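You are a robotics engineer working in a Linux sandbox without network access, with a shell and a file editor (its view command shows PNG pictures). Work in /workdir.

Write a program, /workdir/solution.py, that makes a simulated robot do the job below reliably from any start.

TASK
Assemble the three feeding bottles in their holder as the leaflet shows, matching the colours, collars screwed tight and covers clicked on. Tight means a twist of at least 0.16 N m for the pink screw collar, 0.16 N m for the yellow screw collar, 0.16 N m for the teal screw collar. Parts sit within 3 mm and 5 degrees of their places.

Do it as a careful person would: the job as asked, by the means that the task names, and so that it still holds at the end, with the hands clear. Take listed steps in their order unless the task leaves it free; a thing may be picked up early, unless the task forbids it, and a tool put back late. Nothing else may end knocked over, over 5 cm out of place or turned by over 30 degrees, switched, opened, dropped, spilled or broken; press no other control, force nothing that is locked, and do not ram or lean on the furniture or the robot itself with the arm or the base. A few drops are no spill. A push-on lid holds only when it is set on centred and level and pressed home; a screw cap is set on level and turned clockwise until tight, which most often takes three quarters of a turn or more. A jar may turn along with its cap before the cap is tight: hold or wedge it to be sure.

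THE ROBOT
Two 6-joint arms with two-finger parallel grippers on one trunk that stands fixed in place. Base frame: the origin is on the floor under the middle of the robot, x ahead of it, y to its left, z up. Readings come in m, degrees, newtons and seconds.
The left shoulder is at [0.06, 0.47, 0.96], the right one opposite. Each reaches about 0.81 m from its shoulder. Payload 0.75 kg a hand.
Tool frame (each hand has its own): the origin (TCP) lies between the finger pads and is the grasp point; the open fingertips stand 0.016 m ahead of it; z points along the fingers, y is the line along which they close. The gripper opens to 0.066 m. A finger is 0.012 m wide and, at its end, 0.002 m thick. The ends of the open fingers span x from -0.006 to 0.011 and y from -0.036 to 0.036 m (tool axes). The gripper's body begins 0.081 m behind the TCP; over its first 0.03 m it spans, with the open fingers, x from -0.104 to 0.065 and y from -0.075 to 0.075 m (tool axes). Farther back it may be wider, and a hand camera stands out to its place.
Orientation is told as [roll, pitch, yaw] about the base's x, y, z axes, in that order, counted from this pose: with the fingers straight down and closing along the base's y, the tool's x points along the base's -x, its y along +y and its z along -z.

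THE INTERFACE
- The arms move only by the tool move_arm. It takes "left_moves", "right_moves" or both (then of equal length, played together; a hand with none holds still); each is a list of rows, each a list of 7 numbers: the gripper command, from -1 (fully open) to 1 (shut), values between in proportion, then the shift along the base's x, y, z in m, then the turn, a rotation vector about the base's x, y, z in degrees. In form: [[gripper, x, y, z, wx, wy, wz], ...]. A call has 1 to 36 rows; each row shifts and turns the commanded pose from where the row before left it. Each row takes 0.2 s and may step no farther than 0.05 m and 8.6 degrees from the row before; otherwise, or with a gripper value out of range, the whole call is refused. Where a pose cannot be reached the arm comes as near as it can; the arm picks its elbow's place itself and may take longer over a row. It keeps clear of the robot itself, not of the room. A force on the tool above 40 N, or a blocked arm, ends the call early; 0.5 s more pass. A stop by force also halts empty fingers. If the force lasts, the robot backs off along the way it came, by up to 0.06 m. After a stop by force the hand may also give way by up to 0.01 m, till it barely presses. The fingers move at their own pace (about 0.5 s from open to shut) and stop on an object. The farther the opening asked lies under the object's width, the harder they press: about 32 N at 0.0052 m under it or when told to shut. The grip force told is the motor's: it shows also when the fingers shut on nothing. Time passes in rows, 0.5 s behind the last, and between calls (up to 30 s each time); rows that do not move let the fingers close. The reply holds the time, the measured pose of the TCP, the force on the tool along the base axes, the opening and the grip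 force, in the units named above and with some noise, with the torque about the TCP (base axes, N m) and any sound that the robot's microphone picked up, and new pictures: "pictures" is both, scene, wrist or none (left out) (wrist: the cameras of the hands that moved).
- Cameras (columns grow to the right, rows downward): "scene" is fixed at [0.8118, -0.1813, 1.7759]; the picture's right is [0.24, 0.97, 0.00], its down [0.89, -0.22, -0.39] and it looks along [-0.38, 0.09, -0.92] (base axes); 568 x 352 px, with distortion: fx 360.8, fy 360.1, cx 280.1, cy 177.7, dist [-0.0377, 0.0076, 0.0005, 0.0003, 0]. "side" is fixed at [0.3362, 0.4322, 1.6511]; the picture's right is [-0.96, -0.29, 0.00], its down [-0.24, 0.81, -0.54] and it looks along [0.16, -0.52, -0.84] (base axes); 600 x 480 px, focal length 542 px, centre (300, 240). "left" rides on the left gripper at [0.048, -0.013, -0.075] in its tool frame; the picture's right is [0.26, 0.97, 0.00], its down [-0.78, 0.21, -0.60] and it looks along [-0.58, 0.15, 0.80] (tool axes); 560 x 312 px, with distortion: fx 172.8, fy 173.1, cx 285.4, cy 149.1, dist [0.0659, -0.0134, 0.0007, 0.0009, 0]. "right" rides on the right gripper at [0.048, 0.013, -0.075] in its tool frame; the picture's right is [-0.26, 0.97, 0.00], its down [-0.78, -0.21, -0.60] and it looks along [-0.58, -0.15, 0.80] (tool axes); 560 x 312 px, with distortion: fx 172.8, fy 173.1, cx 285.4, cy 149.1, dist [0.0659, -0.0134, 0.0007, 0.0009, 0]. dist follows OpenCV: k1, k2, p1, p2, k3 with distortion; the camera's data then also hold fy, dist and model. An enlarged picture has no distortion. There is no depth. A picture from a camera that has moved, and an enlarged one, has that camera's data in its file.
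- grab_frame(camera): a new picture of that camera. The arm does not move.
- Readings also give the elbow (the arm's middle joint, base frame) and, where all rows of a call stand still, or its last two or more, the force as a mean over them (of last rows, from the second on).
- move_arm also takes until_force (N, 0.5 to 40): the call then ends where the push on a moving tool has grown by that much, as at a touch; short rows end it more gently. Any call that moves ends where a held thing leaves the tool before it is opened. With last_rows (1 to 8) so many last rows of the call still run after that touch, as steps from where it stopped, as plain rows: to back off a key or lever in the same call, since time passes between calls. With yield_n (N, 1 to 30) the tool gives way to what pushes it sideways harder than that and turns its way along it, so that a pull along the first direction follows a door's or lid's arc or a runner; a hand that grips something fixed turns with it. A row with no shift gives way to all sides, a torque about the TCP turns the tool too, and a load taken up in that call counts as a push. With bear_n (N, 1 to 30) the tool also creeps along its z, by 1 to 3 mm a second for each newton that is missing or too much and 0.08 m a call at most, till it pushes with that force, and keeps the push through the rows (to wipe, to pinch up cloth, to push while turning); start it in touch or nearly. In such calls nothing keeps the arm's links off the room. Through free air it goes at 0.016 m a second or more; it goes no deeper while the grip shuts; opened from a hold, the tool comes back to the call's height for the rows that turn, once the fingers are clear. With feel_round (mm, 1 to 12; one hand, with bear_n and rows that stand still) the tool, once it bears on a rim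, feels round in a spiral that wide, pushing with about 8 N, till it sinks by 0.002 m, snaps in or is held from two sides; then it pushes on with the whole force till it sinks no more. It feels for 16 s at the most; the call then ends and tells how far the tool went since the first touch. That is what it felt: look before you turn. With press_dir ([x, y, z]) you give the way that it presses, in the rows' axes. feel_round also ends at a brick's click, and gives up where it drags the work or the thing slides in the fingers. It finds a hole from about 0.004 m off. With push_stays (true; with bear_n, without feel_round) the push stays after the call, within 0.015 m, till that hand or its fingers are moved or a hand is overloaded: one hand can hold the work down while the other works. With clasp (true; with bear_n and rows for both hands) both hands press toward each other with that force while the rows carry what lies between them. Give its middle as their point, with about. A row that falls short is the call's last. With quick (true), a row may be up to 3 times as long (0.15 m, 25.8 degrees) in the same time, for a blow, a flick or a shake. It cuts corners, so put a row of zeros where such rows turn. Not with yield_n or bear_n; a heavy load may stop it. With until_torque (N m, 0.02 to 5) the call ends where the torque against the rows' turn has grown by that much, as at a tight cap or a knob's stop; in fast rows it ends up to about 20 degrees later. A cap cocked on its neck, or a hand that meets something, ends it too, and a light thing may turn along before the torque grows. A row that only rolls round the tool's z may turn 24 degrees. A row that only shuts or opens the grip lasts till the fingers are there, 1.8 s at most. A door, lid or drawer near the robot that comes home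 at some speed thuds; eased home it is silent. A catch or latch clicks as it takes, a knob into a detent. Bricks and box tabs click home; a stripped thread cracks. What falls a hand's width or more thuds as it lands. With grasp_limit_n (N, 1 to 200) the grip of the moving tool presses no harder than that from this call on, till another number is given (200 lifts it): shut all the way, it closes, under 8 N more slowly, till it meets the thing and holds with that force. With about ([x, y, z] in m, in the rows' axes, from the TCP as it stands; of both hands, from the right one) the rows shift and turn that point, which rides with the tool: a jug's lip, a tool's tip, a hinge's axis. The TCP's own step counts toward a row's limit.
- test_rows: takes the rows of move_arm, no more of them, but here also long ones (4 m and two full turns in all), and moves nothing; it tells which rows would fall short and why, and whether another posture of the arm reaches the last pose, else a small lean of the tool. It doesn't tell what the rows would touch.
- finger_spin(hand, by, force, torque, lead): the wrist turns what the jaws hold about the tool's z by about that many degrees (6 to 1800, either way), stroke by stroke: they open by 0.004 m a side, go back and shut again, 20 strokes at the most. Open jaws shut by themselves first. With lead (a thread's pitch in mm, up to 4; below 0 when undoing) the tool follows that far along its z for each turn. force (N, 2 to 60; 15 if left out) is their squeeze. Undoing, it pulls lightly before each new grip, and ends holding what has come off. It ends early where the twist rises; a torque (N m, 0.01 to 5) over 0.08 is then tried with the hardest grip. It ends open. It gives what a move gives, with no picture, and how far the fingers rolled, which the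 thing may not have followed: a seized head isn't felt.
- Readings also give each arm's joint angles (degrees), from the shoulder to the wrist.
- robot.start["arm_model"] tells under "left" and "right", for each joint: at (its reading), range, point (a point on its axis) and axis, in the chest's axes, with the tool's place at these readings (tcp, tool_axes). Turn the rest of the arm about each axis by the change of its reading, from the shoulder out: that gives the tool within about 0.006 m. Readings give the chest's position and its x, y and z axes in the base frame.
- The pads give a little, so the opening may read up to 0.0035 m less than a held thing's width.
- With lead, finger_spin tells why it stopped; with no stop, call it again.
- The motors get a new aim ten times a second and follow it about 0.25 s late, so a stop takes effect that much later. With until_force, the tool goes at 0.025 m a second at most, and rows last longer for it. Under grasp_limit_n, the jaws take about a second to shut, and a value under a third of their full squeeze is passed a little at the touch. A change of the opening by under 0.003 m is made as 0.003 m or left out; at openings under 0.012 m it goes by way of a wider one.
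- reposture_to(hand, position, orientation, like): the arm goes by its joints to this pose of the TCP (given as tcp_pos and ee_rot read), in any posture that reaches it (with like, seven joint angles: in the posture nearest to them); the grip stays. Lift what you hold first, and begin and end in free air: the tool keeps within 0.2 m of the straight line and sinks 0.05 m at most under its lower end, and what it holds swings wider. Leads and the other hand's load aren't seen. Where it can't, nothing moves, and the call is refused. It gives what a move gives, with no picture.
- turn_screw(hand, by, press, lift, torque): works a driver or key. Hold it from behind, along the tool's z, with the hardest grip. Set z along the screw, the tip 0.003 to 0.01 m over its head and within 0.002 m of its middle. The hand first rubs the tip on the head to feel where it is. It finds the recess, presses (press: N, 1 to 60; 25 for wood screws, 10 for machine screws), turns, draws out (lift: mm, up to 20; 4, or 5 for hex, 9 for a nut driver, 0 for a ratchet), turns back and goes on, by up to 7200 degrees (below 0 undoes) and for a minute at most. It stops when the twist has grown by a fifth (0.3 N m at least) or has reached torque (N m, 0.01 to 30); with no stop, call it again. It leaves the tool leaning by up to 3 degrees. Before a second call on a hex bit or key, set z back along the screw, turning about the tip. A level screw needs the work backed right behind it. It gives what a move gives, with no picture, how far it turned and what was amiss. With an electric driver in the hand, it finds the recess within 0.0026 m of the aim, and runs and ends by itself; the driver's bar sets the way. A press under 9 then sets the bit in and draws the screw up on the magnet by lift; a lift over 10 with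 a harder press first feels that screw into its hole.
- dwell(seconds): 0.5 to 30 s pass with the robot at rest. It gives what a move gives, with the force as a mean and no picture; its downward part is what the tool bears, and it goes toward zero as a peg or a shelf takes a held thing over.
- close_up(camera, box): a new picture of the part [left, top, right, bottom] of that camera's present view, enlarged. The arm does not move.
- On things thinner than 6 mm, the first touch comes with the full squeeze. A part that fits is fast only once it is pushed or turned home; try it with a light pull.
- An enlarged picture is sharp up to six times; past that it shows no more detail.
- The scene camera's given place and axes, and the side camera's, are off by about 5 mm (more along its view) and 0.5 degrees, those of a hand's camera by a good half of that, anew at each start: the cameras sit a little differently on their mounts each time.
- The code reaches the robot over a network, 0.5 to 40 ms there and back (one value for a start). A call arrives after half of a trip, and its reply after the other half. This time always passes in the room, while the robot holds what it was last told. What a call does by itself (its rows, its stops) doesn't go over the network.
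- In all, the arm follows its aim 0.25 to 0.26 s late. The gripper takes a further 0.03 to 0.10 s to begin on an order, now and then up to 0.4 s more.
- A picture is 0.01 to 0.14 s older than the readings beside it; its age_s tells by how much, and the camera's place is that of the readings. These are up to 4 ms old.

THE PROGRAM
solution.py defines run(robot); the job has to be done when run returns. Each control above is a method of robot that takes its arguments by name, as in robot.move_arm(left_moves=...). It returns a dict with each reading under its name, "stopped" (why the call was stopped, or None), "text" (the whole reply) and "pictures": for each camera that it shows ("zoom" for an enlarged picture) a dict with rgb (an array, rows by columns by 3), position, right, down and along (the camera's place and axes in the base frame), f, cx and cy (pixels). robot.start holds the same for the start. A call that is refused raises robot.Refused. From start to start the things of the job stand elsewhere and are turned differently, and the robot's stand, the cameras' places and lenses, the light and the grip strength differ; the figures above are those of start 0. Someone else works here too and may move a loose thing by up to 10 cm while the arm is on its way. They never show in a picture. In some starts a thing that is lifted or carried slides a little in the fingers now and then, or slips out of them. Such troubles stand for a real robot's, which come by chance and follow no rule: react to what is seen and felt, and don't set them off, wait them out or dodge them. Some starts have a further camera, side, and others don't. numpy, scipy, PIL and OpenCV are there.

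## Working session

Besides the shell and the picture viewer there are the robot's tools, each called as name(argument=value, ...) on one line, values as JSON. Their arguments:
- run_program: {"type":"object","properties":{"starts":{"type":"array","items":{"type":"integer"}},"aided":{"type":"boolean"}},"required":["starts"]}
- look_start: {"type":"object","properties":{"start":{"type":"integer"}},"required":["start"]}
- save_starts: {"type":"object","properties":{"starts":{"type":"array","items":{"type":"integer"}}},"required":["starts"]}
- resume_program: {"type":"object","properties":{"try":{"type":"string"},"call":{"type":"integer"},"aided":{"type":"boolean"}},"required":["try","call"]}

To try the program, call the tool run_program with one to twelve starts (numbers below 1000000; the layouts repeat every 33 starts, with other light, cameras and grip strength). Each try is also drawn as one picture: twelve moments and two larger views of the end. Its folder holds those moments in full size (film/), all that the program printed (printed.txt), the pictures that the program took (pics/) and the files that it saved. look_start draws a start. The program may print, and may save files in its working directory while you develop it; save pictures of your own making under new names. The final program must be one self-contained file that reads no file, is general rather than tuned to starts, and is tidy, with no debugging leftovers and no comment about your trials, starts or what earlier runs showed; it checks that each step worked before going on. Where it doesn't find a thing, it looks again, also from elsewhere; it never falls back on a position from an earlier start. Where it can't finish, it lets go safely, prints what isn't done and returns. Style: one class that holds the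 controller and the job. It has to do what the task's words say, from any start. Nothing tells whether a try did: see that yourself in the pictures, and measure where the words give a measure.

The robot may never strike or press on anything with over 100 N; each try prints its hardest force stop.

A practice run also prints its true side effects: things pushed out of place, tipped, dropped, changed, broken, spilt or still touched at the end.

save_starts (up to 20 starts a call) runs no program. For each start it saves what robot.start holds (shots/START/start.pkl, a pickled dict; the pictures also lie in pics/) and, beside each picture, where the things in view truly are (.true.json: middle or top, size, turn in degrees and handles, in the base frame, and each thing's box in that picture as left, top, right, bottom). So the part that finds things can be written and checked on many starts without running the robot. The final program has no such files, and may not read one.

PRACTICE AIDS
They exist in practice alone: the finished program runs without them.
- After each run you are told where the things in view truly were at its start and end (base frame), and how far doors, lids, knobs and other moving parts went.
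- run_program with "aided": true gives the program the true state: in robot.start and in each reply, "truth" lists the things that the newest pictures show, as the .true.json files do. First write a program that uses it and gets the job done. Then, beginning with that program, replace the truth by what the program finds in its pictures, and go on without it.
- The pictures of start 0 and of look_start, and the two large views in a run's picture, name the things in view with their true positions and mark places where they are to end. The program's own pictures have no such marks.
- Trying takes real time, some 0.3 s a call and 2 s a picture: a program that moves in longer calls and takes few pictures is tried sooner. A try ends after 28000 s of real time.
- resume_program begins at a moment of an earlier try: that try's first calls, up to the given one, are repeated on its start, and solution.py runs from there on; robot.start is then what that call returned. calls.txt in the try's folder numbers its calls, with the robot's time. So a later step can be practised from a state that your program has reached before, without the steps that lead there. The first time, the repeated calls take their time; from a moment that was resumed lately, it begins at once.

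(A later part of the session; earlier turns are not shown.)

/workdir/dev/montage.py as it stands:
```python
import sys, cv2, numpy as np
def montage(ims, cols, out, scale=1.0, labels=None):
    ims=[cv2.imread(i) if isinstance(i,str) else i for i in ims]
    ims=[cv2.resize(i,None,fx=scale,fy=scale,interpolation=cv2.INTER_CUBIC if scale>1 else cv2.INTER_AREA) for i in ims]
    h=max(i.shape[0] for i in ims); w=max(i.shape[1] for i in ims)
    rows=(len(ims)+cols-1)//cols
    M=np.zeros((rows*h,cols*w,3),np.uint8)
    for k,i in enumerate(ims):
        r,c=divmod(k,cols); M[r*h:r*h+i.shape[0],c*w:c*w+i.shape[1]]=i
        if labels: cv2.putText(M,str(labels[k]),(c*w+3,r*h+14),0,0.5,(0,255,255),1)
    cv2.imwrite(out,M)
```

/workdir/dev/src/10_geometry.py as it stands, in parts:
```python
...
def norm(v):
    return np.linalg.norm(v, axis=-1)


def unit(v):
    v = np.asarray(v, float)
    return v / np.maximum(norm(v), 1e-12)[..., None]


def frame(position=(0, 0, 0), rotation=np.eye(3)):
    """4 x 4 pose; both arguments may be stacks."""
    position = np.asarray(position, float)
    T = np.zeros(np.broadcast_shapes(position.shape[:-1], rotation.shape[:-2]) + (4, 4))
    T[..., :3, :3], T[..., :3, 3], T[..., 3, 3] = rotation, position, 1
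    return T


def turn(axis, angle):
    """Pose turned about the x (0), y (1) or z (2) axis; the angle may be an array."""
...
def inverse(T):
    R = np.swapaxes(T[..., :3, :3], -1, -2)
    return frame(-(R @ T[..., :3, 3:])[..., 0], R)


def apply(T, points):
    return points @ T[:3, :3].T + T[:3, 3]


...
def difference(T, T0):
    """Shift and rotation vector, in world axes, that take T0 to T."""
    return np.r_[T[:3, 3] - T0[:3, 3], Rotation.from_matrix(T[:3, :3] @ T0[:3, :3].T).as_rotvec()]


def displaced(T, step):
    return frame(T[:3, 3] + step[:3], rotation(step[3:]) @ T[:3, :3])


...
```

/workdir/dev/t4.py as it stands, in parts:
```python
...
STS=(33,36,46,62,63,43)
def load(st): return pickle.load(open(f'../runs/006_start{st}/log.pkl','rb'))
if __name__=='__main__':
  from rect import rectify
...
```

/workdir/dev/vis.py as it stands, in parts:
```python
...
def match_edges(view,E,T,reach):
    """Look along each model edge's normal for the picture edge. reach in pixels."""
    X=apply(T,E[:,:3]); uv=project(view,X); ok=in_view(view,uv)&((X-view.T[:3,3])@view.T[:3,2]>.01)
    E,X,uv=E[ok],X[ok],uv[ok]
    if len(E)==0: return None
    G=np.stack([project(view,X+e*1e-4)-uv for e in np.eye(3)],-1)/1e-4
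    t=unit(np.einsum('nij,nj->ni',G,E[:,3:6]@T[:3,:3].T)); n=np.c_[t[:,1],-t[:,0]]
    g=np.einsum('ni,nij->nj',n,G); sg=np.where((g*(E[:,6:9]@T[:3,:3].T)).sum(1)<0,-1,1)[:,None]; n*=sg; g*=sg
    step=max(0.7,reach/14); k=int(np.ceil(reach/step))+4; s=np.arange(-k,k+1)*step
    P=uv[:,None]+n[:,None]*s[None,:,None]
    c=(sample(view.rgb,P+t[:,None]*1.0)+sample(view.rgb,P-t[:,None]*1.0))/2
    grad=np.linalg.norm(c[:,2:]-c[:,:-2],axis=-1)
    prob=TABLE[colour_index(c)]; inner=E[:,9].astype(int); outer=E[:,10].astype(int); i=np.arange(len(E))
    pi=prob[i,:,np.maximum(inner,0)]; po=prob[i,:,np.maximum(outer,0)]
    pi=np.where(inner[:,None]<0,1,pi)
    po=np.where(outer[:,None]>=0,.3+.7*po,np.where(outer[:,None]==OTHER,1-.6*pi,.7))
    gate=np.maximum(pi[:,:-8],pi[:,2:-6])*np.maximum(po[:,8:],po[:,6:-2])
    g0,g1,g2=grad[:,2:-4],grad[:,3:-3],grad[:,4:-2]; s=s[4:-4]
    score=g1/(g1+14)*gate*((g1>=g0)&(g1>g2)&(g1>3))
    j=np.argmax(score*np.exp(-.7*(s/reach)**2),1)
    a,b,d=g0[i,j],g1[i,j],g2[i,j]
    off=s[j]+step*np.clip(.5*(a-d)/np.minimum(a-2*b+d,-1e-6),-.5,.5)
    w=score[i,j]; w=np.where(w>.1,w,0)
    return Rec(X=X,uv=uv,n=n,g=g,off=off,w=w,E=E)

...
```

```bash
cd /workdir/dev/src; cat > 20_colours.py <<E


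# ---------------------------------------------------------------- colours

PAINTS = ("any", "other", "mat", "wood", "white", "dark", "glass", "cream", "blue",
          *COLOURS, *("pale " + colour for colour in COLOURS))
PAINT = {name: index for index, name in enumerate(PAINTS)}
MAT_RGB = np.array([95.0, 130.0, 160.0])
# Paint, weight, then mean, spread and correlations of its tint, in a picture balanced on the mat.
TINTS = (
$(cat ../v/colours.txt)
)
TINT_LOW, TINT_STEP, TINT_COUNT = np.float32([-1.5, -1.5, -2.0]), np.float32([0.0125, 0.0125, 0.14]), (176, 176, 21)


def tint_code(rgb):
    """Row of PAINT_ODDS for each colour: log red/green, log blue/green and log brightness, binned."""
    red, green, blue = np.moveaxis(np.log((rgb + 8) / 138), -1, 0)
    bins = ((np.stack([red - green, blue - green, green], -1) - TINT_LOW) / TINT_STEP + 0.5).astype(np.int32)
    return np.ravel_multi_index(tuple(np.moveaxis(bins, -1, 0)), TINT_COUNT, mode="clip").astype(np.int32)


def paint_odds():
    """For every tint, the chance that it belongs to each paint."""
    tints = np.indices(TINT_COUNT, np.float32).reshape(3, -1).T * TINT_STEP + TINT_LOW
    odds = np.zeros((len(PAINTS), len(tints)), np.float32)
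    for paint, weight, mean, spread, (ab, ac, bc) in TINTS:
        root = np.linalg.cholesky(np.outer(spread, spread) * [[1, ab, ac], [ab, 1, bc], [ac, bc, 1]])
        z = (tints - np.float32(mean)) @ np.float32(np.linalg.inv(root).T)
        odds[PAINT[paint]] += weight / np.prod(np.diag(root)) * (1 + (z * z).sum(1) / 6) ** -4.5
    odds /= odds.sum(0) + 0.3
    for colour in COLOURS:
        strong, pale = odds[PAINT[colour]], odds[PAINT["pale " + colour]]
        strong[:], pale[:] = strong + 0.7 * pale, pale + 0.7 * strong
    odds[PAINT["any"]] = 1
    return odds.T.astype(np.float16)


PAINT_ODDS = paint_odds()
E
cat > 30_shapes.py <<'E'


# ---------------------------------------------------------------- shapes

GRAIN = 0.25 * MM


def lathe(paint, profile, anchor=None):
    """A turned shape from its section: (radius, height[, paint from here on]) in mm, anticlockwise."""
    start = np.array([corner[:2] for corner in profile]) * MM
    end = np.roll(start, -1, 0)
    along = unit(end - start)
    radius, height = start.max(0)
    section = np.zeros((int(height / GRAIN) + 4, int(radius / GRAIN) + 3), np.uint8)
    cv2.fillPoly(section, [np.int32((start / GRAIN + [0, 1]) * 16)], 1, shift=4)
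    section[0] = 0
    envelope = np.maximum.accumulate(section[:, ::-1], 1)[:, ::-1]
    field = cv2.distanceTransform(1 - envelope, cv2.DIST_L2, 5) - cv2.distanceTransform(envelope, cv2.DIST_L2, 5)
    skin = [circle(*(a + (b - a) * share), int(1000 * max(a[0], b[0])) + 4)
            for a, b in zip(start, end) if b[1] > a[1]
            for share in np.linspace(0, 1, int(norm(b - a) / 0.008) + 2)]
    return Record(start=start, end=end, along=along, normal=np.c_[along[:, 1], -along[:, 0]],
                  paint=np.array([PAINT[corner[2] if len(corner) > 2 else paint] for corner in profile]),
                  main_paint=PAINT[paint], radius=radius, height=height, section=section, field=field * GRAIN,
                  middle=UP * height / 2, anchor=UP * (anchor * MM if anchor else height / 2),
                  skin=np.unique(np.vstack(skin).round(5), axis=0), stencils={})


def circle(radius, height, count):
    angle = np.arange(count) * 2 * np.pi / count
    return np.c_[radius * np.cos(angle), radius * np.sin(angle), np.full(count, height)]


def section_cells(shape, points):
    row = np.clip(points[..., 2] / GRAIN + 1.5, 0, shape.section.shape[0] - 1).astype(int)
    column = np.minimum(np.hypot(points[..., 0], points[..., 1]) / GRAIN + 0.5, shape.section.shape[1] - 1)
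    return row, column.astype(int)


def shape_distance(shape, points):
    """Distance of points (in the shape's frame) from its outside; negative within."""
    radial = np.maximum(np.hypot(points[..., 0], points[..., 1]) - shape.radius, 0)
    axial = np.maximum(np.abs(points[..., 2] - shape.height / 2) - shape.height / 2, 0)
    inner = shape.field[section_cells(shape, points)]
    return np.where(radial + axial > 0, np.hypot(radial + np.maximum(inner, 0), axial), inner)


def box_distance(points, middle, half):
    outside = np.abs(points - middle) - half
    return norm(np.maximum(outside, 0)) + np.minimum(outside.max(-1), 0)


def make_shape(kind, colour):
    if kind == "bottle":
        return lathe("glass", [(0, 0), (22.5, 0), (24.8, 2), (25, 70, colour), (25.1, 82), (23, 89), (18.7, 95),
                               (18.7, 106), (15.6, 106), (15.6, 96), (0, 96)])
    if kind == "tube":
        return lathe("blue", [(0, 0), (2.8, 0), (3.9, 1.2), (3.9, 61), (15.2, 71.2), (15.2, 76.2), (18.1, 76.2),
                              (18.1, 78.8), (12.8, 78.8), (12.8, 87.2), (9.8, 87.2), (9.8, 76), (0, 66)], anchor=76)
    if kind == "teat":
        return lathe("cream", [(13.5, 0), (18.3, 0), (18.3, 2.5), (15.1, 2.5), (15.1, 11), (14, 17), (10.5, 23),
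                               (6.5, 27.5), (5.2, 31), (5.9, 36), (5.2, 39.7), (3, 42.3), (0, 43), (0, 28),
                               (13.5, 14)], anchor=14)
    if kind == "collar":
        return lathe(colour, [(19.7, 0), (23.6, 0), (23.6, 17), (20, 17), (20, 23), (15.75, 23), (15.75, 16.7),
                              (19.7, 16.7)])
    if kind == "cover":
        return lathe("pale " + colour, [(20.5, 0), (23.1, 0), (22.5, 31), (20.6, 41), (15.9, 47), (0, 47), (0, 44),
                                        (20.5, 30)])
    return lathe("white", [(25.3, 0), (30.2, 0), (30.2, 17, colour), (30.7, 17, colour), (30.7, 26.3, colour),
                           (28, 26.3), (25.3, 23.5)])


SHAPES = {(kind, colour): make_shape(kind, colour) for kind in STEPS + ("ring",)
          for colour in ((None,) if kind in ("tube", "teat") else COLOURS)}
# Tilts (degrees from upright) at which each kind of part can come to rest.
RESTING_TILTS = {"bottle": (0, 90), "tube": (0, 44, 79, 180), "teat": (0, 25, 111),
                 "collar": (0, 20, 90, 180), "cover": (0, 20, 91, 180)}

# The work board, from the middle of its mat: boxes as (middle, half size), and the holder's rings.
BOARD_THICKNESS = 0.012
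BOARD = (np.array([0, 0, -0.006]), np.array([0.16, 0.35, 0.006]))
HOLDER = (np.array([0.025, 0, 0.00375]), np.array([0.042, 0.122, 0.00375]))
JIG = (np.array([0.025, 0, 0.004]), np.array([0.054, 0.134, 0.004]))
RACK = (np.array([0.1, 0.22, 0.021]), np.array([0.016, 0.086, 0.021]))
RING_PLACES = {colour: frame([0.025, 0.08 * (1 - index), 0.006]) for index, colour in enumerate(COLOURS)}


def settled(shape, T, board, supports=(BOARD, JIG, RACK)):
    """The pose moved up or down until the shape rests on the table or on one of the supports."""
    points = apply(inverse(board) @ T, shape.skin)
    ground = np.full(len(points), -BOARD_THICKNESS)
    for middle, half in supports:
        ground[(np.abs(points - middle) < half)[:, :2].all(1)] = middle[2] + half[2]
    return frame(UP * (ground - points[:, 2]).max()) @ T
E
cat > 40_vision.py <<'E'


# ---------------------------------------------------------------- pictures

def picture_pose(picture):
    left, _, right = np.linalg.svd(np.c_[picture["right"], picture["down"], picture["along"]])
    return frame(picture["position"], left @ right)


def lens_of(picture):
    return Record(f=np.array([picture["f"], picture.get("fy", picture["f"])]), dist=picture.get("dist"),
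                  centre=np.array([picture["cx"], picture["cy"]]) - 0.5, size=np.array(picture["rgb"].shape[1::-1]))


def make_view(picture, gain, T):
    """A picture, colour balanced, with its lens and the camera's pose."""
    rgb = cv2.GaussianBlur(picture["rgb"].astype(np.float32), (0, 0), 0.7) * np.float32(gain)
    code = tint_code(rgb)
    seen = (1 - PAINT_ODDS[code, PAINT["dark"]]) * (picture["rgb"].max(-1) > 0)
    return Record(**vars(lens_of(picture)), T=T, rgb=rgb, code=code, seen=seen.astype(np.float32))


def stitch(pictures):
    """Enlarged pictures of one fixed camera joined into one; what none of them shows is black."""
    f = pictures[0]["f"]
    corners = np.array([(corner - [p["cx"], p["cy"]]) * f / p["f"]
                        for p in pictures for corner in (np.zeros(2), lens_of(p).size)])
    centre = -corners.min(0)
    width, height = np.ceil(np.ptp(corners, axis=0)).astype(int)
    canvas = np.zeros((height, width, 3), np.uint8)
    for p in pictures:
        scale = f / p["f"]
        shift = centre - 0.5 - scale * lens_of(p).centre
        cv2.warpAffine(p["rgb"], np.c_[np.eye(2) * scale, shift], (width, height), canvas,
                       borderMode=cv2.BORDER_TRANSPARENT)
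    return dict(pictures[0], rgb=canvas, cx=centre[0], cy=centre[1])


def depth(view, points):
    return (points - view.T[:3, 3]) @ view.T[:3, 2]


def project(view, points):
    local = (points - view.T[:3, 3]) @ view.T[:3, :3]
    xy = local[..., :2] / np.maximum(local[..., 2:], 1e-3)
    if view.dist is not None:
        k1, k2, p1, p2 = view.dist[:4]
        x, y = np.moveaxis(np.clip(xy, -2, 2), -1, 0)
        r2 = np.minimum(x * x + y * y, 4)
        xy = xy * (1 + r2 * (k1 + r2 * k2))[..., None] + np.stack(
            [2 * p1 * x * y + p2 * (r2 + 2 * x * x), p1 * (r2 + 2 * y * y) + 2 * p2 * x * y], -1)
    return xy * view.f + view.centre


def in_view(view, pixels, border=2):
    return ((pixels >= border) & (pixels < view.size - 1 - border)).all(-1)


def point_at_height(view, pixels, height):
    """Where the sight lines through pixels of an undistorted view come down to a height."""
    rays = np.concatenate([(pixels - view.centre) / view.f, np.ones_like(pixels[..., :1])], -1) @ view.T[:3, :3].T
    return view.T[:3, 3] + rays * (height - view.T[2, 3]) / np.minimum(rays[..., 2:], -1e-3)


def sample(image, pixels):
    pixels = np.float32(np.clip(pixels, -1e4, 1e4))
    return cv2.remap(image, pixels[..., 0], pixels[..., 1], cv2.INTER_LINEAR, borderMode=cv2.BORDER_REPLICATE)


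def paint_map(view, paint):
    return PAINT_ODDS[view.code, paint].astype(np.float32) * view.seen


def box_corners(middle, half):
    return middle + half * (np.indices((2, 2, 2)).reshape(3, -1).T * 2 - 1)


def hide(view, points, margin=2):
    """Mark what lies within the outline of the points as telling nothing."""
    if (depth(view, points) > 0.01).all():
        outline = cv2.convexHull(np.int32(np.clip(project(view, points), -1e4, 1e4)))
        cv2.fillConvexPoly(view.seen, outline, 0)
        cv2.polylines(view.seen, [outline], True, 0, 2 * margin)


# ---------------------------------------------------------------- fitting shapes to edges
# An edge table has a row for each point on an edge: place, tangent, way out, inner paint, outer paint.

def blocked(shape, points, eye):
    """Whether the shape hides each point from the eye, all in the shape's frame."""
    rays = unit(eye - points)
    nearest = ((shape.middle - points) * rays).sum(1)
    chord = shape.radius ** 2 + shape.height ** 2 / 4 - norm(points + rays * nearest[:, None] - shape.middle) ** 2
    half = np.sqrt(np.maximum(chord, 0))
    enter, leave = np.maximum(nearest - half, 0.5 * MM), np.minimum(nearest + half, norm(eye - points))
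    result = leave > enter
    reach = enter[result, None] + (leave - enter)[result, None] * np.linspace(0, 1, 48) ** 1.3
    result[result] = shape.section[section_cells(
        shape, points[result, None] + rays[result, None] * reach[..., None])].any(1)
    return result


def shape_edges(shape, eye, spacing):
    """Edge table of the outline, creases and colour borders that the eye sees of a turned shape."""
    rows = []
    distance, bearing = np.hypot(eye[0], eye[1]), np.arctan2(eye[1], eye[0])
    paints = np.where(shape.paint == PAINT["glass"], PAINT["any"], shape.paint)

    def add(radius, height, angle, tangent, out, inner, outer):
        cos, sin, one = np.cos(angle), np.sin(angle), np.ones_like(angle)
        way = [-sin, cos, 0 * one] if tangent is None else [tangent[0] * cos, tangent[0] * sin, tangent[1] * one]
        rows.append(np.stack([radius * cos, radius * sin, height * one, *way, out[0] * cos, out[0] * sin,
                              out[1] * one, inner * one, outer * one], 1))

    for k, (corner, end, along, normal, paint) in enumerate(
            zip(shape.start, shape.end, shape.along, shape.normal, paints)):
        radius, height = corner
        if radius > 0:
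            along0, normal0, paint0 = shape.along[k - 1], shape.normal[k - 1], paints[k - 1]
            angle = bearing + np.linspace(0, 2 * np.pi, int(2 * np.pi * radius / spacing) + 6, endpoint=False)
            sight = np.c_[distance * np.cos(angle - bearing) - radius, np.full(len(angle), eye[2] - height)]
            facing0, facing = (sight @ np.c_[normal0, normal] / np.hypot(distance, eye[2] - height)).T
            convex = along0 @ normal > 0
            rim, both = convex & (facing0 * facing < 0), (facing0 > 0.12) & (facing > 0.12)
            add(radius, height, angle[rim], None, unit(normal0 + normal),
                np.where(facing0[rim] > 0, paint0, paint), PAINT["other"])
            if paint0 != paint:
                add(radius, height, angle[both], None, unit(along0 + along) * (1 if paint0 > paint else -1),
                    max(paint0, paint), PAINT["other"])
            elif convex and along0 @ along < 0.75:
                add(radius, height, angle[both], None, unit(normal0 + normal), paint, PAINT["any"])
        count = int(norm(end - corner) / spacing + 0.5)
        if normal[0] > 0.05 and count:
            cosine = (normal[0] * radius + normal[1] * (height - eye[2])) / (normal[0] * max(distance, 1e-6))
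            if abs(cosine) < 1:
                place = corner + (end - corner) * np.tile((np.arange(count) + 0.5) / count, 2)[:, None]
                add(*place.T, bearing + np.repeat([1, -1], count) * np.arccos(cosine), along, normal, paint,
                    PAINT["other"])
    edges = np.vstack(rows)
    return edges[~blocked(shape, edges[:, :3] + edges[:, 6:9] * 0.5 * MM, eye)]


def unblocked(edges, T, eye, others):
    """The rows of an edge table (frame T) that no other body, given as (shape, pose), hides."""
    for shape, pose in others:
        to_shape = inverse(pose) @ T
        edges = edges[~blocked(shape, apply(to_shape, edges[:, :3] + edges[:, 6:9] * 0.5 * MM), apply(to_shape, eye))]
    return edges


def stack_edges(members, others=(), spacing=2 * MM):
    """Edge model of shapes on one axis, given as (shape, height), that other bodies may hide."""
    def edges(T, eye):
        tables = []
        for shape, height in members:
            table = shape_edges(shape, eye - UP * height, spacing)
            table[:, 2] += height
            mates = [(mate, T @ frame(UP * level)) for mate, level in members if mate is not shape]
            tables.append(unblocked(table, T, eye, mates))
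        return unblocked(np.vstack(tables), T, eye, others)
    return edges


def rectangle_edges(middle, half, inner, outer):
    tables = []
    for axis, sign in ((0, 1), (0, -1), (1, 1), (1, -1)):
        out, tangent = sign * np.eye(3)[axis], np.eye(3)[1 - axis]
        places = middle + out * half[axis] + tangent * np.arange(0.003 - half[1 - axis], half[1 - axis], 0.006)[:, None]
        tables.append(np.c_[places, np.tile(np.r_[tangent, out, PAINT[inner], PAINT[outer]], (len(places), 1))])
    return np.vstack(tables)


def board_edges(T, eye):
    """Edge model of the mat, the holder's plate and its coloured rings."""
    tables = [rectangle_edges(-0.8 * MM * UP, (0.1568, 0.347), "mat", "wood"),
              rectangle_edges(HOLDER[0] + UP * HOLDER[1], HOLDER[1], "white", "mat")]
    for colour, place in RING_PLACES.items():
        ring = shape_edges(SHAPES["ring", colour], eye - place[:3, 3], 4 * MM)
        ring[:, :3] += place[:3, 3]
        tables.append(ring[ring[:, 9] == PAINT[colour]])
    return np.vstack(tables)


def match_edges(view, edges, T, reach):
    """Search across each model edge, up to reach pixels, for the picture's edge.

    Returns the points, their pixel shifts per metre, the offsets found, their weights, and which are in sight.
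    """
    points = apply(T, edges[:, :3])
    pixels = project(view, points)
    keep = in_view(view, pixels) & (depth(view, points) > 0.01)
    edges, points, pixels = edges[keep], points[keep], pixels[keep]
    if not len(edges):
        return None
    slope = np.stack([project(view, points + step) - pixels for step in np.eye(3) * 1e-4], -1) / 1e-4
    tangent = unit(np.einsum("nij,nj->ni", slope, edges[:, 3:6] @ T[:3, :3].T))
    across = np.c_[tangent[:, 1], -tangent[:, 0]]
    outward = np.einsum("ni,nij,nj->n", across, slope, edges[:, 6:9] @ T[:3, :3].T)
    across[outward < 0] *= -1
    step = max(0.7, reach / 14)
    offsets = np.arange(-int(reach / step) - 5, int(reach / step) + 6) * step
    line = pixels[:, None] + across[:, None] * offsets[:, None]
    colours = (sample(view.rgb, line + tangent[:, None]) + sample(view.rgb, line - tangent[:, None])) / 2
    seen, code, offsets = sample(view.seen, line), tint_code(colours), offsets[4:-4]
    inner, outer = edges[:, 9:10].astype(int), edges[:, 10:11].astype(int)
    inside = PAINT_ODDS[code, inner].astype(np.float32)
    outside = np.where(outer == PAINT["other"], 1 - 0.6 * inside * (inner > 0), 0.3 + 0.7 * PAINT_ODDS[code, outer])
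    fits = np.maximum(inside[:, :-8], inside[:, 2:-6]) * np.maximum(outside[:, 8:], outside[:, 6:-2])
    clear = np.minimum(seen[:, :-8], np.where(outer == PAINT["any"], 1, seen[:, 8:]))
    contrast = norm(colours[:, 2:] - colours[:, :-2])
    before, here, after = contrast[:, 2:-4], contrast[:, 3:-3], contrast[:, 4:-2]
    score = here / (here + 14) * fits * clear * ((here >= before) & (here > after) & (here > 2.5))
    best = np.arange(len(edges)), np.argmax(score * np.exp(-0.7 * (offsets / reach) ** 2), 1)
    bend = np.minimum(before[best] - 2 * here[best] + after[best], -1e-6)
    found = offsets[best[1]] + step * np.clip(0.5 * (before[best] - after[best]) / bend, -0.5, 0.5)
    return (points, np.einsum("ni,nij->nj", across, slope), found, np.where(score[best] > 0.08, score[best], 0),
            clear[:, len(offsets) // 2] > 0.5)


def align(views, model, T, pivot, spread, reaches, grain=0.0):
    """Move a model from pose T until its edges fit the views.

    spread: how far T may be off (3 shifts of the pivot, 3 turns); reaches: the search widths in pixels;
    grain: the size, in metres, of the errors that the model itself has.
    """
    start, prior = T @ frame(pivot), np.diag(np.asarray(spread, float) ** -2)
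    fit = Record(T=T, support=0.0, count=0, information=prior)
    for reach in reaches:
        matches = [match_edges(view, model(fit.T, apply(inverse(fit.T), view.T[:3, 3])), fit.T, reach)
                   for view in views]
        if not any(matches):
            break
        points, slope, offset, weight, clear = map(np.concatenate, zip(*filter(None, matches)))
        pose = fit.T @ frame(pivot)
        jacobian, moved, step = np.c_[slope, np.cross(points - pose[:3, 3], slope)], difference(pose, start), np.zeros(6)
        sharp = np.maximum(0.6, grain * norm(slope))
        for share in (0.6, 0.35, 0.2, 0.15):
            scale = np.maximum(share * reach, sharp)
            trust = weight / (1 + ((offset - jacobian @ step) / scale) ** 2) ** 2 / (8 * scale ** 2)
            information = jacobian.T @ (jacobian * trust[:, None]) + prior
            step = np.linalg.solve(information, jacobian.T @ (trust * offset) - prior @ moved)
        good = (weight > 0) & clear & (np.abs(offset - jacobian @ step) < 2 * sharp)
        fit = Record(T=displaced(pose, step) @ frame(-pivot), support=good.sum() / max(clear.sum(), 20),
                     count=int(good.sum()), information=information)
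    return fit


# ---------------------------------------------------------------- finding shapes by their colours

def stencil(shape, elevation):
    """How a shape looks from that many degrees above its equator: flat points, their paints and weights.

    Points with negative weights form a halo round it, where its paint should not be.
    """
    if elevation not in shape.stencils:
        sight = np.array([np.cos(elevation * DEG), 0, np.sin(elevation * DEG)])
        axes = np.array([[0, 1, 0], [-sight[2], 0, sight[0]]])
        facets = []
        for start, end, normal, paint in zip(shape.start, shape.end, shape.normal, shape.paint):
            lower, upper, normals = (circle(*ring, 24) for ring in (start, end, normal))
            for k in np.flatnonzero((normals + np.roll(normals, 1, 0)) @ sight > 0):
                facet = np.array([lower[k - 1], lower[k], upper[k], upper[k - 1]]) - shape.middle
                facets.append(((paint != shape.main_paint, facet.mean(0) @ sight), facet @ axes.T, paint))
        image = np.zeros((141, 141), np.uint8)
        for _, facet, paint in sorted(facets, key=lambda entry: entry[0]):
            cv2.fillConvexPoly(image, np.int32((facet / MM + 70) * 16), int(paint), shift=4)
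        gap = cv2.distanceTransform(np.uint8(image == 0), cv2.DIST_L2, 3)
        pitch = 4 if shape.main_paint == PAINT["glass"] else 3
        rows, columns = np.nonzero(((gap == 0) | ((gap > 2) & (gap < 7)))[1::pitch, 1::pitch])
        rows, columns = rows * pitch + 1, columns * pitch + 1
        paints = image[rows, columns]
        weights = np.where(paints == 0, -0.6, np.where(paints == shape.main_paint, 1, 2.5)) * pitch ** 2
        shape.stencils[elevation] = (np.c_[columns - 70, rows - 70] * MM, np.where(paints, paints, shape.main_paint),
                                     weights)
    return shape.stencils[elevation]


def likeness(views, shape, T, shifts=np.zeros((1, 3))):
    """For each shift of pose T: the area (mm^2) of colour that the shape explains, and that as a share."""
    middle, axis = apply(T, shape.middle), T[:3, 2]
    total, sight_share, area = 0, 0, 0
    for view in views:
        sight = unit(view.T[:3, 3] - middle)
        flat, paints, weights = stencil(shape, 6 * int(round(np.arcsin(np.clip(sight @ axis, -1, 1)) / (6 * DEG))))
        sideways = unit(np.cross(axis, sight) + 1e-9)
        pixels = project(view, middle + flat @ np.array([sideways, np.cross(sight, sideways)]) + shifts[:, None])
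        columns, rows = np.moveaxis(np.clip(pixels + 0.5, 0, view.size - 1).astype(int), -1, 0)
        seen, body = view.seen[rows, columns] * in_view(view, pixels, 0), np.maximum(weights, 0)
        total = total + (seen * (PAINT_ODDS[view.code[rows, columns], paints] - 0.3 * (weights > 0))) @ weights
        sight_share, area = sight_share + seen @ body / body.sum(), area + seen @ body
    return total / np.maximum(sight_share, 1), total / (0.7 * np.maximum(area, 300)) * np.minimum(2 * sight_share, 1)


def grid_shifts(radius, pitch):
    line = np.arange(-round(radius / pitch), round(radius / pitch) + 1) * pitch
    shifts = np.stack(np.meshgrid(line, line, [0.0]), -1).reshape(-1, 3)
    return shifts[norm(shifts) < radius + pitch / 2]


def resting_pose(shape, anchor, tilt, heading, board):
    T = frame(anchor) @ turn(2, heading) @ turn(1, tilt * DEG) @ frame(-shape.anchor)
    return settled(shape, T, board, (BOARD, JIG) if tilt == 0 else (BOARD, JIG, RACK))


def search(views, kind, shape, place, radius, board):
    """The best resting pose of each tilt near a place, as (area explained, pose), best first."""
    def best(tilt, anchor, headings, shifts):
        options = []
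        for heading in headings if tilt % 180 else [0]:
            T = resting_pose(shape, anchor, tilt, heading, board)
            scores = likeness(views, shape, T, shifts)[0]
            options.append((scores.max(), heading, frame(shifts[scores.argmax()]) @ T))
        return max(options, key=lambda option: option[0])

    results = []
    for tilt in RESTING_TILTS[kind]:
        count = 24 if shape.height > 0.06 else 8 if tilt < 30 else 12
        pitch = 2 * np.pi / count
        _, heading, T = best(tilt, place, np.arange(count) * pitch, grid_shifts(radius, max(radius / 4, 5 * MM)))
        score, _, T = best(tilt, apply(T, shape.anchor), heading + np.arange(-2, 3) * pitch / 3,
                           grid_shifts(6 * MM, 2 * MM))
        results.append((score, T))
    return sorted(results, key=lambda result: -result[0])


def blobs(view, paint, height, count):
    """Places at that height where a paint gathers, strongest first."""
    per_metre = view.f[0] / abs(view.T[2, 3] - height)
    size = int(per_metre * (0.04 if paint == PAINT["glass"] else 0.024)) | 1
    density = cv2.blur(paint_map(view, paint), (size, size))
    places = []
    for _ in range(count):
        _, peak, _, pixel = cv2.minMaxLoc(density)
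        if peak < 0.15:
            break
        places.append(point_at_height(view, np.array(pixel, float), height))
        cv2.circle(density, pixel, int(1.2 * size), 0, -1)
    return places


def overlap(shape, T, other_shape, other_T):
    """Whether two bodies would take up the same room."""
    points = apply(inverse(other_T) @ T, np.vstack([shape.skin, shape.anchor]))
    return shape_distance(other_shape, points).min() < -7 * MM


def find_parts(views, wanted, board):
    """Poses for the wanted (kind, colour) pairs, as far as the views show them."""
    finds = []
    for kind, colour in set(wanted):
        shape, places = SHAPES[kind, colour], []
        for view in views:
            height = board[2, 3] + (0.035 if kind == "bottle" else 0.018)
            for place in blobs(view, shape.main_paint, height, 3 if colour and kind != "bottle" else 7):
                if all(norm(place - other) > 0.015 for other in places):
                    places.append(place)
        for place in places:
            for score, T in search(views, kind, shape, place, 0.03 if kind == "bottle" else 0.018, board)[:2]:
                share = likeness(views, shape, T)[1][0]
                if share > 0.2:
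                    finds.append(Record(kind=kind, colour=colour, shape=shape, T=T, score=score, share=share))
    return finds
E
cat > ../build.py <<'E'
import glob
s=''.join(open(f).read() for f in sorted(glob.glob('/workdir/dev/src/*.py')))
open('/workdir/dev/job.py','w').write(s)
E
cd ..; python build.py; time python -c "import job; print({k:len(s.skin) for k,s in job.SHAPES.items()})"
```

```text
{('bottle', 'pink'): 550, ('bottle', 'yellow'): 550, ('bottle', 'teal'): 550, ('tube', None): 237, ('teat', None): 241, ('collar', 'pink'): 156, ('collar', 'yellow'): 156, ('collar', 'teal'): 156, ('cover', 'pink'): 258, ('cover', 'yellow'): 258, ('cover', 'teal'): 258, ('ring', 'pink'): 238, ('ring', 'yellow'): 238, ('ring', 'teal'): 238}
real	0m1.353s
user	0m1.716s
sys	0m0.124s
```

```bash
cd /workdir/dev; cat > u1.py <<'E'
from job import *
import pickle
from montage import montage
np.set_printoptions(precision=3,suppress=True,linewidth=160)
ims=[]
for st in (33,36,46,62,63,43):
    B,V,parts=pickle.load(open(f'v/reg{st}.pkl','rb'))
    for cam in ('scene','side'):
        o=V[cam][0]; rgb=o.rgb.astype(np.float32); code=tint_code(rgb)
        pal=np.array([[0,0,0],[0,0,0],[120,60,0],[0,70,120],[255,255,255],[40,40,40],[160,160,160],[0,255,0],[255,0,80],[200,0,255],[0,220,255],[200,200,0],[255,170,255],[170,255,255],[255,255,170]],np.float32)
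        P=PAINT_ODDS[code].astype(np.float32); P[...,0]=0
        if st in (33,36,46): ims+=[np.clip(rgb[:,:,::-1],0,255).astype(np.uint8),np.clip(P@pal/np.maximum(P.sum(-1,keepdims=True),1),0,255).astype(np.uint8)]
montage(ims,4,'v/m1.png',.8)
E
python u1.py
```

```text
(no output)
```

View /workdir/dev/v/m1.png

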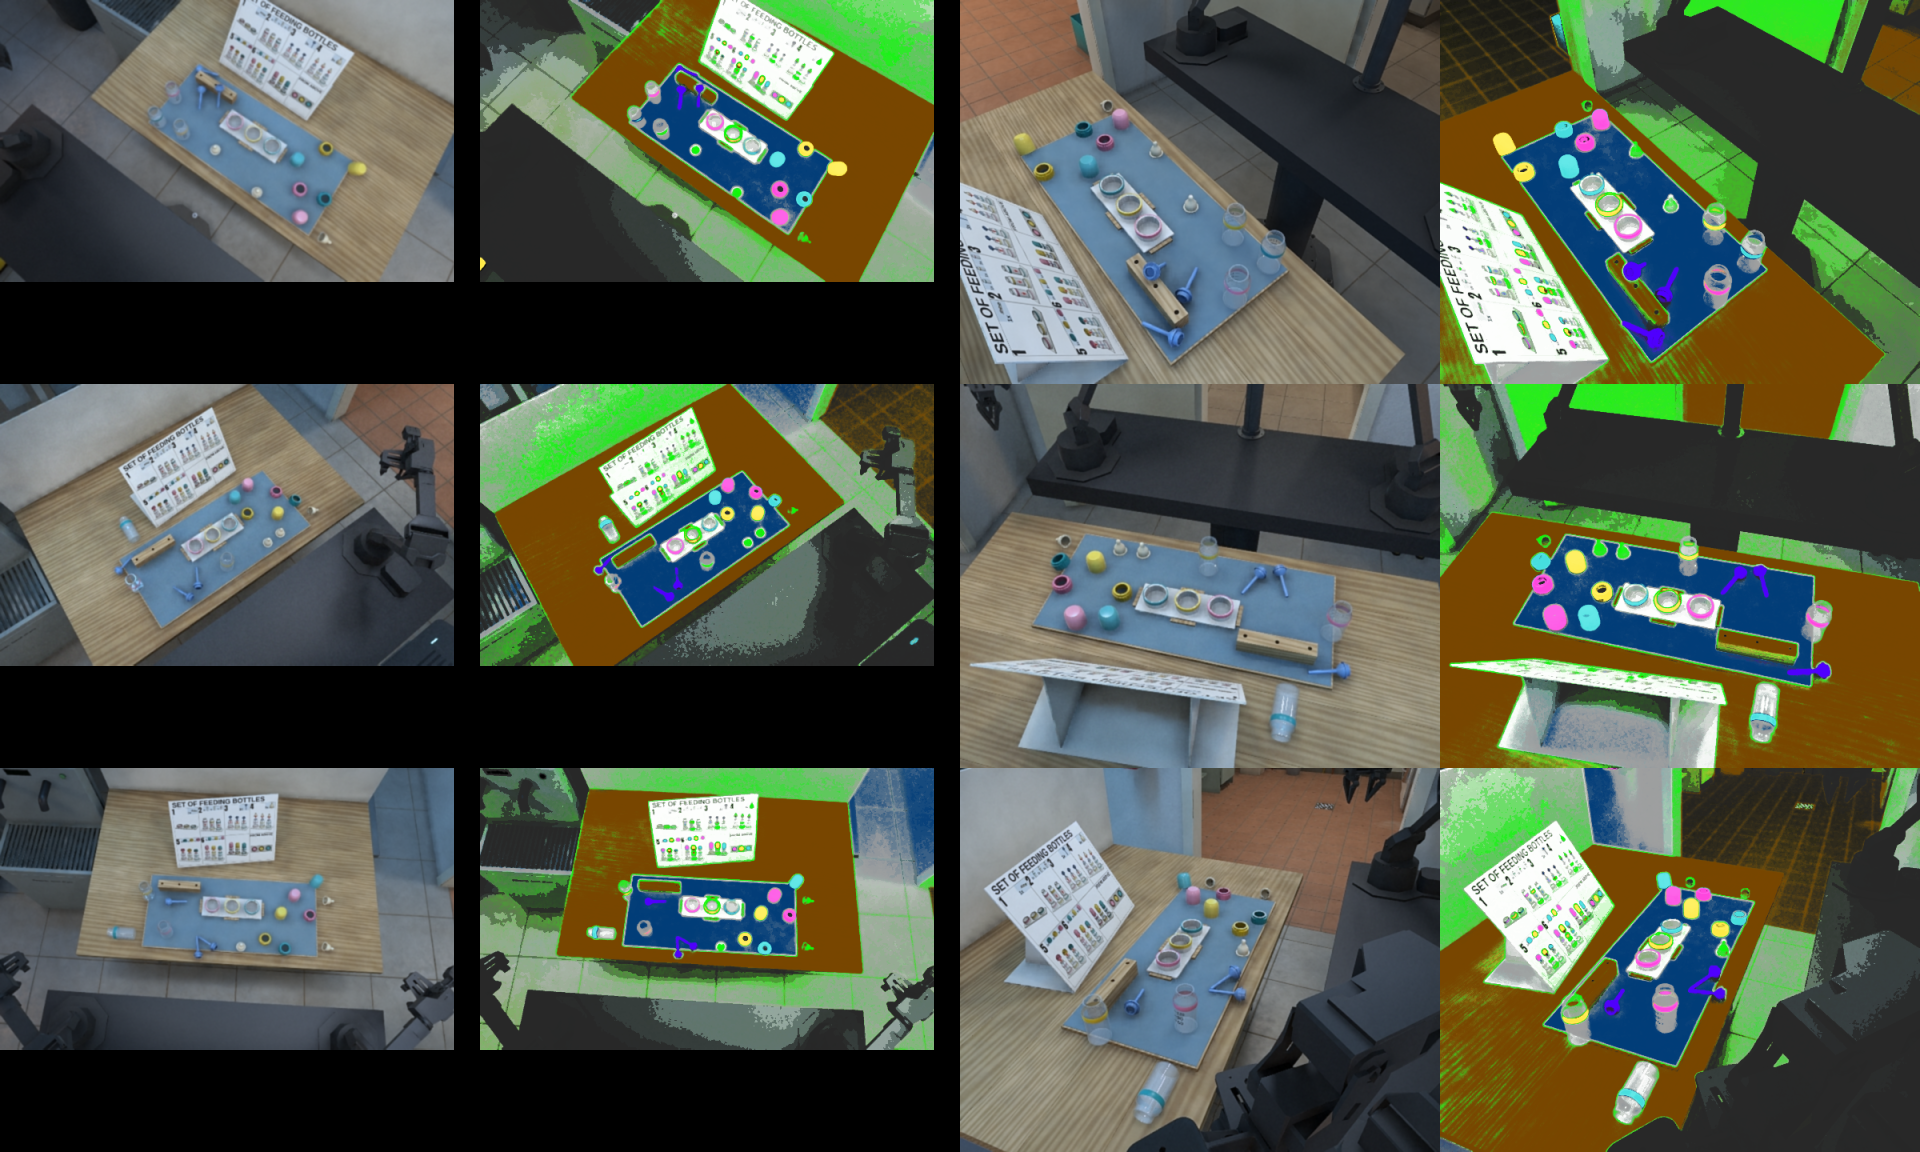

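```bash
cd /workdir/dev; cat > u2.py <<'E'
from job import *
import pickle
np.set_printoptions(precision=3,suppress=True,linewidth=160)
def tri(V,uvs):
    return least_squares(lambda X:np.concatenate([project(v,X)-uv for v,uv in zip(V,uvs)]),[.8,0,.8]).x
for st,oy,A,C in ((46,768,[(169,796),(279,794),(275,862),(176,867)],[(984,879),(1077,821),(1134,906),(1070,990)]),(36,384,[(119,439),(214,407),(236,471),(153,528)],[(1246,703),(970,664),(1040,659),(1243,686)])):
    B,V,parts=pickle.load(open(f'v/reg{st}.pkl','rb')); V=[V['scene'][0],V['side'][0]]
    for v in V: v.centre=v.c
    X=np.array([tri(V,[(np.array(a)-[0,oy])/.8,(np.array(c)-[960,oy])/.8]) for a,c in zip(A,C)])
    print(X-B[:3,3],norm(X-np.roll(X,1,0)),np.degrees(np.arcsin(unit(X[0]-X[3])[2])),np.degrees(np.arcsin(unit(X[1]-X[2])[2])))
E
python u2.py
```

```text
[[ 0.351  0.255  0.272]
 [ 0.408 -0.157  0.252]
 [ 0.261 -0.178 -0.013]
 [ 0.203  0.249  0.003]] [0.307 0.416 0.304 0.431] 61.131110501710545 60.643220639869156
[[ 0.378  0.166  0.339]
 [ 0.373 -0.253  0.246]
 [ 0.232 -0.286 -0.015]
 [ 0.196  0.167 -0.006]] [0.39  0.429 0.298 0.454] 62.16115764936896 60.93569981269353
```

```bash
cd /workdir/dev/src; python - <<'E'
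s=open('20_colours.py').read()
s=s.replace('''    odds[PAINT["any"]] = 1
''','''    odds[PAINT["glass"]] += odds[PAINT["white"]]
    odds[PAINT["any"]] = 1
''')
open('20_colours.py','w').write(s)
s=open('30_shapes.py').read()
s=s.replace('''BOARD_THICKNESS = 0.012
''','''BOARD_THICKNESS = 0.012
TABLE = (np.array([0.14, 0, -0.012]), np.array([0.345, 0.605, 0]))
''').replace('''

def settled''','''LEAFLET_SIZE, LEAFLET_SLOPE = (0.3, 0.42), 61 * DEG


def settled''')
open('30_shapes.py','w').write(s)
s=open('40_vision.py').read()
s=s[:s.index('def overlap')]+'''def overlap(a, b):
    """Whether two parts would take up the same room."""
    points = apply(inverse(b.T) @ a.T, np.vstack([a.shape.skin, a.shape.anchor]))
    return norm(a.T[:3, 3] - b.T[:3, 3]) < 0.2 and shape_distance(b.shape, points).min() < -7 * MM


def fit_part(views, kind, shape, place, radius, board, others=(), tries=2):
    """The part's best fitting poses near a place, found by colour and sharpened on its edges, best first."""
    per_metre = max(view.f[0] / norm(view.T[:3, 3] - place) for view in views)
    reaches = np.maximum(per_metre * np.array([6, 4, 2.5, 1.5, 1]) * MM, 2)
    model, finds = stack_edges([(shape, 0)], others), []
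    options = search(views, kind, shape, place, radius, board)
    for score, T in options[:tries]:
        if score > max(0.6 * options[0][0], 0) and likeness(views, shape, T)[1][0] > 0.15:
            level = abs(T[2, 2]) > 0.999
            fit = align(views, model, T, shape.anchor, [0.006, 0.006, 0.004] + [0.06 if level else 0.2] * 3, reaches,
                        0.25 * MM)
            (area,), (share,) = likeness(views, shape, fit.T)
            finds.append(Record(shape=shape, T=fit.T, support=fit.support, share=share,
                                score=area * fit.support, quality=share * fit.support))
    return sorted(finds, key=lambda find: -find.score)


def find_parts(views, wanted, board):
    """Finds for the wanted (kind, colour) pairs, as far as the views show them."""
    finds = []
    for kind, colour in sorted(set(wanted), key=str):
        shape, places = SHAPES[kind, colour], []
        for view in views:
            height = board[2, 3] + (0.035 if kind == "bottle" else 0.018)
            for place in blobs(view, shape.main_paint, height, 3 if kind in ("collar", "cover") else 7):
                if all(norm(place - other) > 0.015 for other in places):
                    places.append(place)
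        for place in places:
            for find in fit_part(views, kind, shape, place, 0.03 if kind == "bottle" else 0.018, board)[:1]:
                find.kind, find.colour = kind, colour
                finds.append(find)
    chosen, wanted = [], list(wanted)
    for find in sorted(finds, key=lambda find: -find.quality * find.score ** 0.5 if find.score > 0 else 0):
        if find.quality > 0.1 and (find.kind, find.colour) in wanted and not any(overlap(find, c) for c in chosen):
            wanted.remove((find.kind, find.colour))
            chosen.append(find)
    return chosen


# ---------------------------------------------------------------- the board and the leaflet

def rough_board(view, height):
    """Pose of the blue mat in a view that need not be colour balanced."""
    pitch = 0.005
    ground = np.stack(np.meshgrid(np.arange(0.1, 0.95, pitch), np.arange(-0.7, 0.7, pitch), [height], indexing="ij"),
                      -1)[:, :, 0]
    pixels = project(view, ground)
    blue = np.float32(np.clip(10 * blueness(sample(view.rgb, pixels)), -1, 1) * in_view(view, pixels))
    cells = np.moveaxis(np.mgrid[-50:51, -80:81], 0, -1) * pitch
    options = []
    for yaw in np.arange(-15, 16, 2.5) * DEG:
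        outside = (np.abs(cells @ turn(2, yaw)[:2, :2]) - BOARD[1][:2]).max(-1)
        kernel = np.select([outside < -0.03, outside < 0, outside < 0.025], [0.2, 1, -1]).astype(np.float32)
        _, score, _, (column, row) = cv2.minMaxLoc(cv2.filter2D(blue, -1, kernel, borderType=cv2.BORDER_CONSTANT))
        options.append((score, frame(ground[row, column]) @ turn(2, yaw)))
    return max(options, key=lambda option: option[0])[1]


def blueness(rgb):
    return (rgb[..., 2] - rgb[..., 0]) / (rgb.sum(-1) + 90)


def mat_colour(view, board):
    """The colour that the mat has in a view, or None if too little of it shows."""
    points = apply(board, np.moveaxis(np.mgrid[-0.14:0.14:0.01, -0.33:0.33:0.01, 0:1], 0, -1)[:, :, 0])
    pixels = project(view, points)
    colours = sample(view.rgb, pixels)[in_view(view, pixels) & (depth(view, points) > 0) & (sample(view.seen, pixels) > 0.5)]
    if len(colours) < 100:
        return None
    return np.median(colours[blueness(colours) >= 0.5 * np.percentile(blueness(colours), 90)], 0)


def leaflet_points(rise, side):
    """Points on the sheet, from the middle of its lower edge."""
    rise, side = np.broadcast_arrays(rise, side)
    return np.stack([rise * np.cos(LEAFLET_SLOPE), side, rise * np.sin(LEAFLET_SLOPE)], -1).reshape(-1, 3)


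def find_leaflet(views, board):
    """Pose of the lower edge of the leaflet that stands behind the board, or None."""
    height, half = LEAFLET_SIZE[0], LEAFLET_SIZE[1] / 2
    rise, side = np.linspace(0.008, 0.7 * height, 12)[:, None], np.linspace(0.008 - half, half - 0.008, 24)
    rim = np.vstack([leaflet_points(0.008, side), leaflet_points(rise, side[[0, -1]])])
    beside = np.vstack([leaflet_points(0, side) - [0.012, 0, 0], leaflet_points(rise, side[[0, -1]] * 1.1)])
    shifts = np.moveaxis(np.mgrid[0.16:0.34:0.005, -0.4:0.4:0.008, 0:1], 0, -1).reshape(-1, 3) - UP * BOARD_THICKNESS
    maps = [paint_map(view, PAINT["glass"]) + paint_map(view, PAINT["cream"]) / 2 - paint_map(view, PAINT["wood"])
            for view in views]
    options = []
    for yaw in np.arange(-24, 25, 2) * DEG:
        scores = 0
        for view, whiteness in zip(views, maps):
            for points, sign in ((rim, 1), (beside, -1)):
                pixels = project(view, apply(board, apply(turn(2, yaw), points) + shifts[:, None]))
                scores = scores + sign * (sample(whiteness, pixels) * in_view(view, pixels)).mean(1)
        options.append((scores.max(), board @ frame(shifts[scores.argmax()]) @ turn(2, yaw)))
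    score, pose = max(options, key=lambda option: option[0])
    return pose if score > 0.5 else None


def hide_surroundings(view, board, leaflet):
    """Leave out the holder, the leaflet and, beyond the table, all that has no strong colour."""
    table = np.zeros(view.seen.shape, np.uint8)
    cv2.fillConvexPoly(table, cv2.convexHull(np.int32(project(view, apply(board, box_corners(*TABLE))))), 1)
    view.seen *= np.maximum(table, sum(paint_map(view, PAINT[paint]) for paint in COLOURS + ("blue",)).clip(0, 1))
    hide(view, apply(board, box_corners(*HOLDER)))
    for colour, place in RING_PLACES.items():
        hide(view, apply(board @ place, SHAPES["ring", colour].skin))
    if leaflet is not None:
        sheet = leaflet_points(np.array([[0], [LEAFLET_SIZE[0] + 0.02]]), np.array([-0.5, 0.5]) * LEAFLET_SIZE[1])
        hide(view, apply(leaflet, np.vstack([sheet, sheet * [1.7, 1, 0]])), 4)
'''
open('40_vision.py','w').write(s)
E
cd ..; python build.py; cat > u3.py <<'E'
from job import *
import pickle,time,sys
from montage import montage
np.set_printoptions(precision=3,suppress=True,linewidth=160)
def key(n):
    w=n.split(); return (w[-1],None if w[-1] in('tube','teat') else w[0])
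def trueB(T):
    b=[t for t in T if t['name'].startswith('bottle')][0]
    return frame([b['centre'][0]-(0 if 'board' in b['name'] else .025),b['centre'][1],.752])
WANT=[(k,None if k in('tube','teat') else c) for k in STEPS for c in COLOURS]
def outline(view,finds,scale=1):
    im=cv2.resize(np.clip(view.rgb[:,:,::-1]*(.5+.5*view.seen[...,None]),0,255).astype(np.uint8),None,fx=scale,fy=scale)
    for f in finds:
        E=shape_edges(f.shape,apply(inverse(f.T),view.T[:3,3]),.003)
        for uv in project(view,apply(f.T,E[:,:3])): cv2.circle(im,tuple(np.int32(((uv+.5)*scale-.5)*16).tolist()),10,(0,0,255),-1,cv2.LINE_AA,4)
    return im
def report(finds,truth,B,Bt,full=False):
    o=''; used=[]
    for t in truth:
        if t['name'].startswith('bottle'): continue
        F=[(norm(apply(Bt@inverse(B)@f.T,f.shape.middle)-t['centre']),f) for f in finds if (f.kind,f.colour)==key(t['name'])]
        if not F: o+=f"\n   MISSING {t['name']} t{t['tilt']}"; continue
        d,f=min(F,key=lambda x:x[0]); ti=np.degrees(np.arccos(f.T[2,2]))
        if full or d>.005 or abs(ti-t['tilt'])>8 or f.quality<.3: o+=f"\n   {t['name']} t{t['tilt']} err {d*1e3:.1f} tilt {ti:.0f} share {f.share:.2f} sup {f.support:.2f}"
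    return o
if __name__=='__main__':
  ims=[]
  for st in (33,36,46,62,63,43):
    log,shots,start=pickle.load(open(f'../runs/006_start{st}/log.pkl','rb')); Bt=trueB(start['truth']); t0=time.time(); V=[]; F=[]; B=None
    for cam in ('scene','side'):
        S=[s for s in shots if s['cam']==cam]; p=S[0]['pic']; v=make_view(p,1,picture_pose(p))
        B0=rough_board(v,.75) if B is None else B; g=MAT_RGB/mat_colour(v,B0); v=make_view(p,g,v.T)
        fit=align([v],board_edges,B0,np.zeros(3),[.02,.02,.03,.012,.012,.05],[10,7,5,3,2,2])
        if B is None: B=frame(fit.T[:3,3])@turn(2,np.arctan2(fit.T[1,0],fit.T[0,0]))
        v.T=B@inverse(fit.T)@v.T; F.append(v)
        if cam=='scene':
            v=make_view(stitch([s['pic'] for s in S if s['tag']=='tile']),g,v.T); fit=align([v],board_edges,B,np.zeros(3),[.005]*3+[.006]*3,[5,3,2,2]); v.T=B@inverse(fit.T)@v.T
            V.append(v)
    Lf=find_leaflet(F,B); t1=time.time()
    for v in V: hide_surroundings(v,B,Lf)
    finds=find_parts(V,WANT,B)
    print(st,difference(B,Bt),'%.1f %.1f'%(t1-t0,time.time()-t1),report(finds,start['truth'],B,Bt,st==33))
    ims.append(outline(V[0],finds))
  montage(ims[:4],2,'v/m1.png',.8)
E
python u3.py
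```

```text
33 [-0.002 -0.007  0.006  0.     0.     0.004] 1.7 6.1 
   pink feeding bottle t0 err 1.2 tilt 0 share 0.62 sup 0.84
   blue vent tube t79 err 114.7 tilt 79 share 0.96 sup 0.87
   silicone teat t0 err 10.0 tilt 21 share 0.53 sup 0.86
   yellow feeding bottle t0 err 1.6 tilt 1 share 0.52 sup 0.87
   blue vent tube t44 err 26.4 tilt 85 share 0.83 sup 0.70
   silicone teat t111 err 2.1 tilt 111 share 0.40 sup 0.87
   teal feeding bottle t0 err 1.1 tilt 0 share 0.73 sup 0.86
   blue vent tube t79 err 1.0 tilt 79 share 0.96 sup 0.87
   silicone teat t0 err 12.3 tilt 28 share 0.57 sup 0.78
   pink screw collar t0 err 1.0 tilt 0 share 0.83 sup 0.86
   pink teat cover t0 err 1.4 tilt 1 share 0.94 sup 1.00
   yellow screw collar t0 err 1.2 tilt 0 share 0.85 sup 0.90
   yellow teat cover t20 err 1.0 tilt 19 share 0.92 sup 0.97
   teal screw collar t0 err 1.0 tilt 1 share 0.88 sup 0.93
   teal teat cover t0 err 0.8 tilt 1 share 0.93 sup 1.00
36 [-0.001 -0.    -0.018  0.     0.     0.003] 2.3 4.8 
   blue vent tube t88 err 9.0 tilt 82 share 0.80 sup 0.58
   silicone teat t112 err 1.0 tilt 112 share 0.21 sup 0.84
46 [-0.     0.01  -0.011  0.     0.    -0.001] 2.4 5.2 
   blue vent tube t88 err 6.6 tilt 79 share 0.82 sup 0.65
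62 [ 0.014 -0.01  -0.009  0.     0.     0.008] 2.4 4.8 
   blue vent tube t88 err 12.0 tilt 88 share 0.85 sup 0.85
63 [0.001 0.005 0.006 0.    0.    0.004] 2.3 5.1 
   teal feeding bottle t0 err 2.7 tilt 2 share 0.29 sup 0.79
43 [ 0.021 -0.001 -0.016  0.     0.     0.002] 2.3 5.1 
   silicone teat t0 err 12.2 tilt 26 share 0.64 sup 0.75
```

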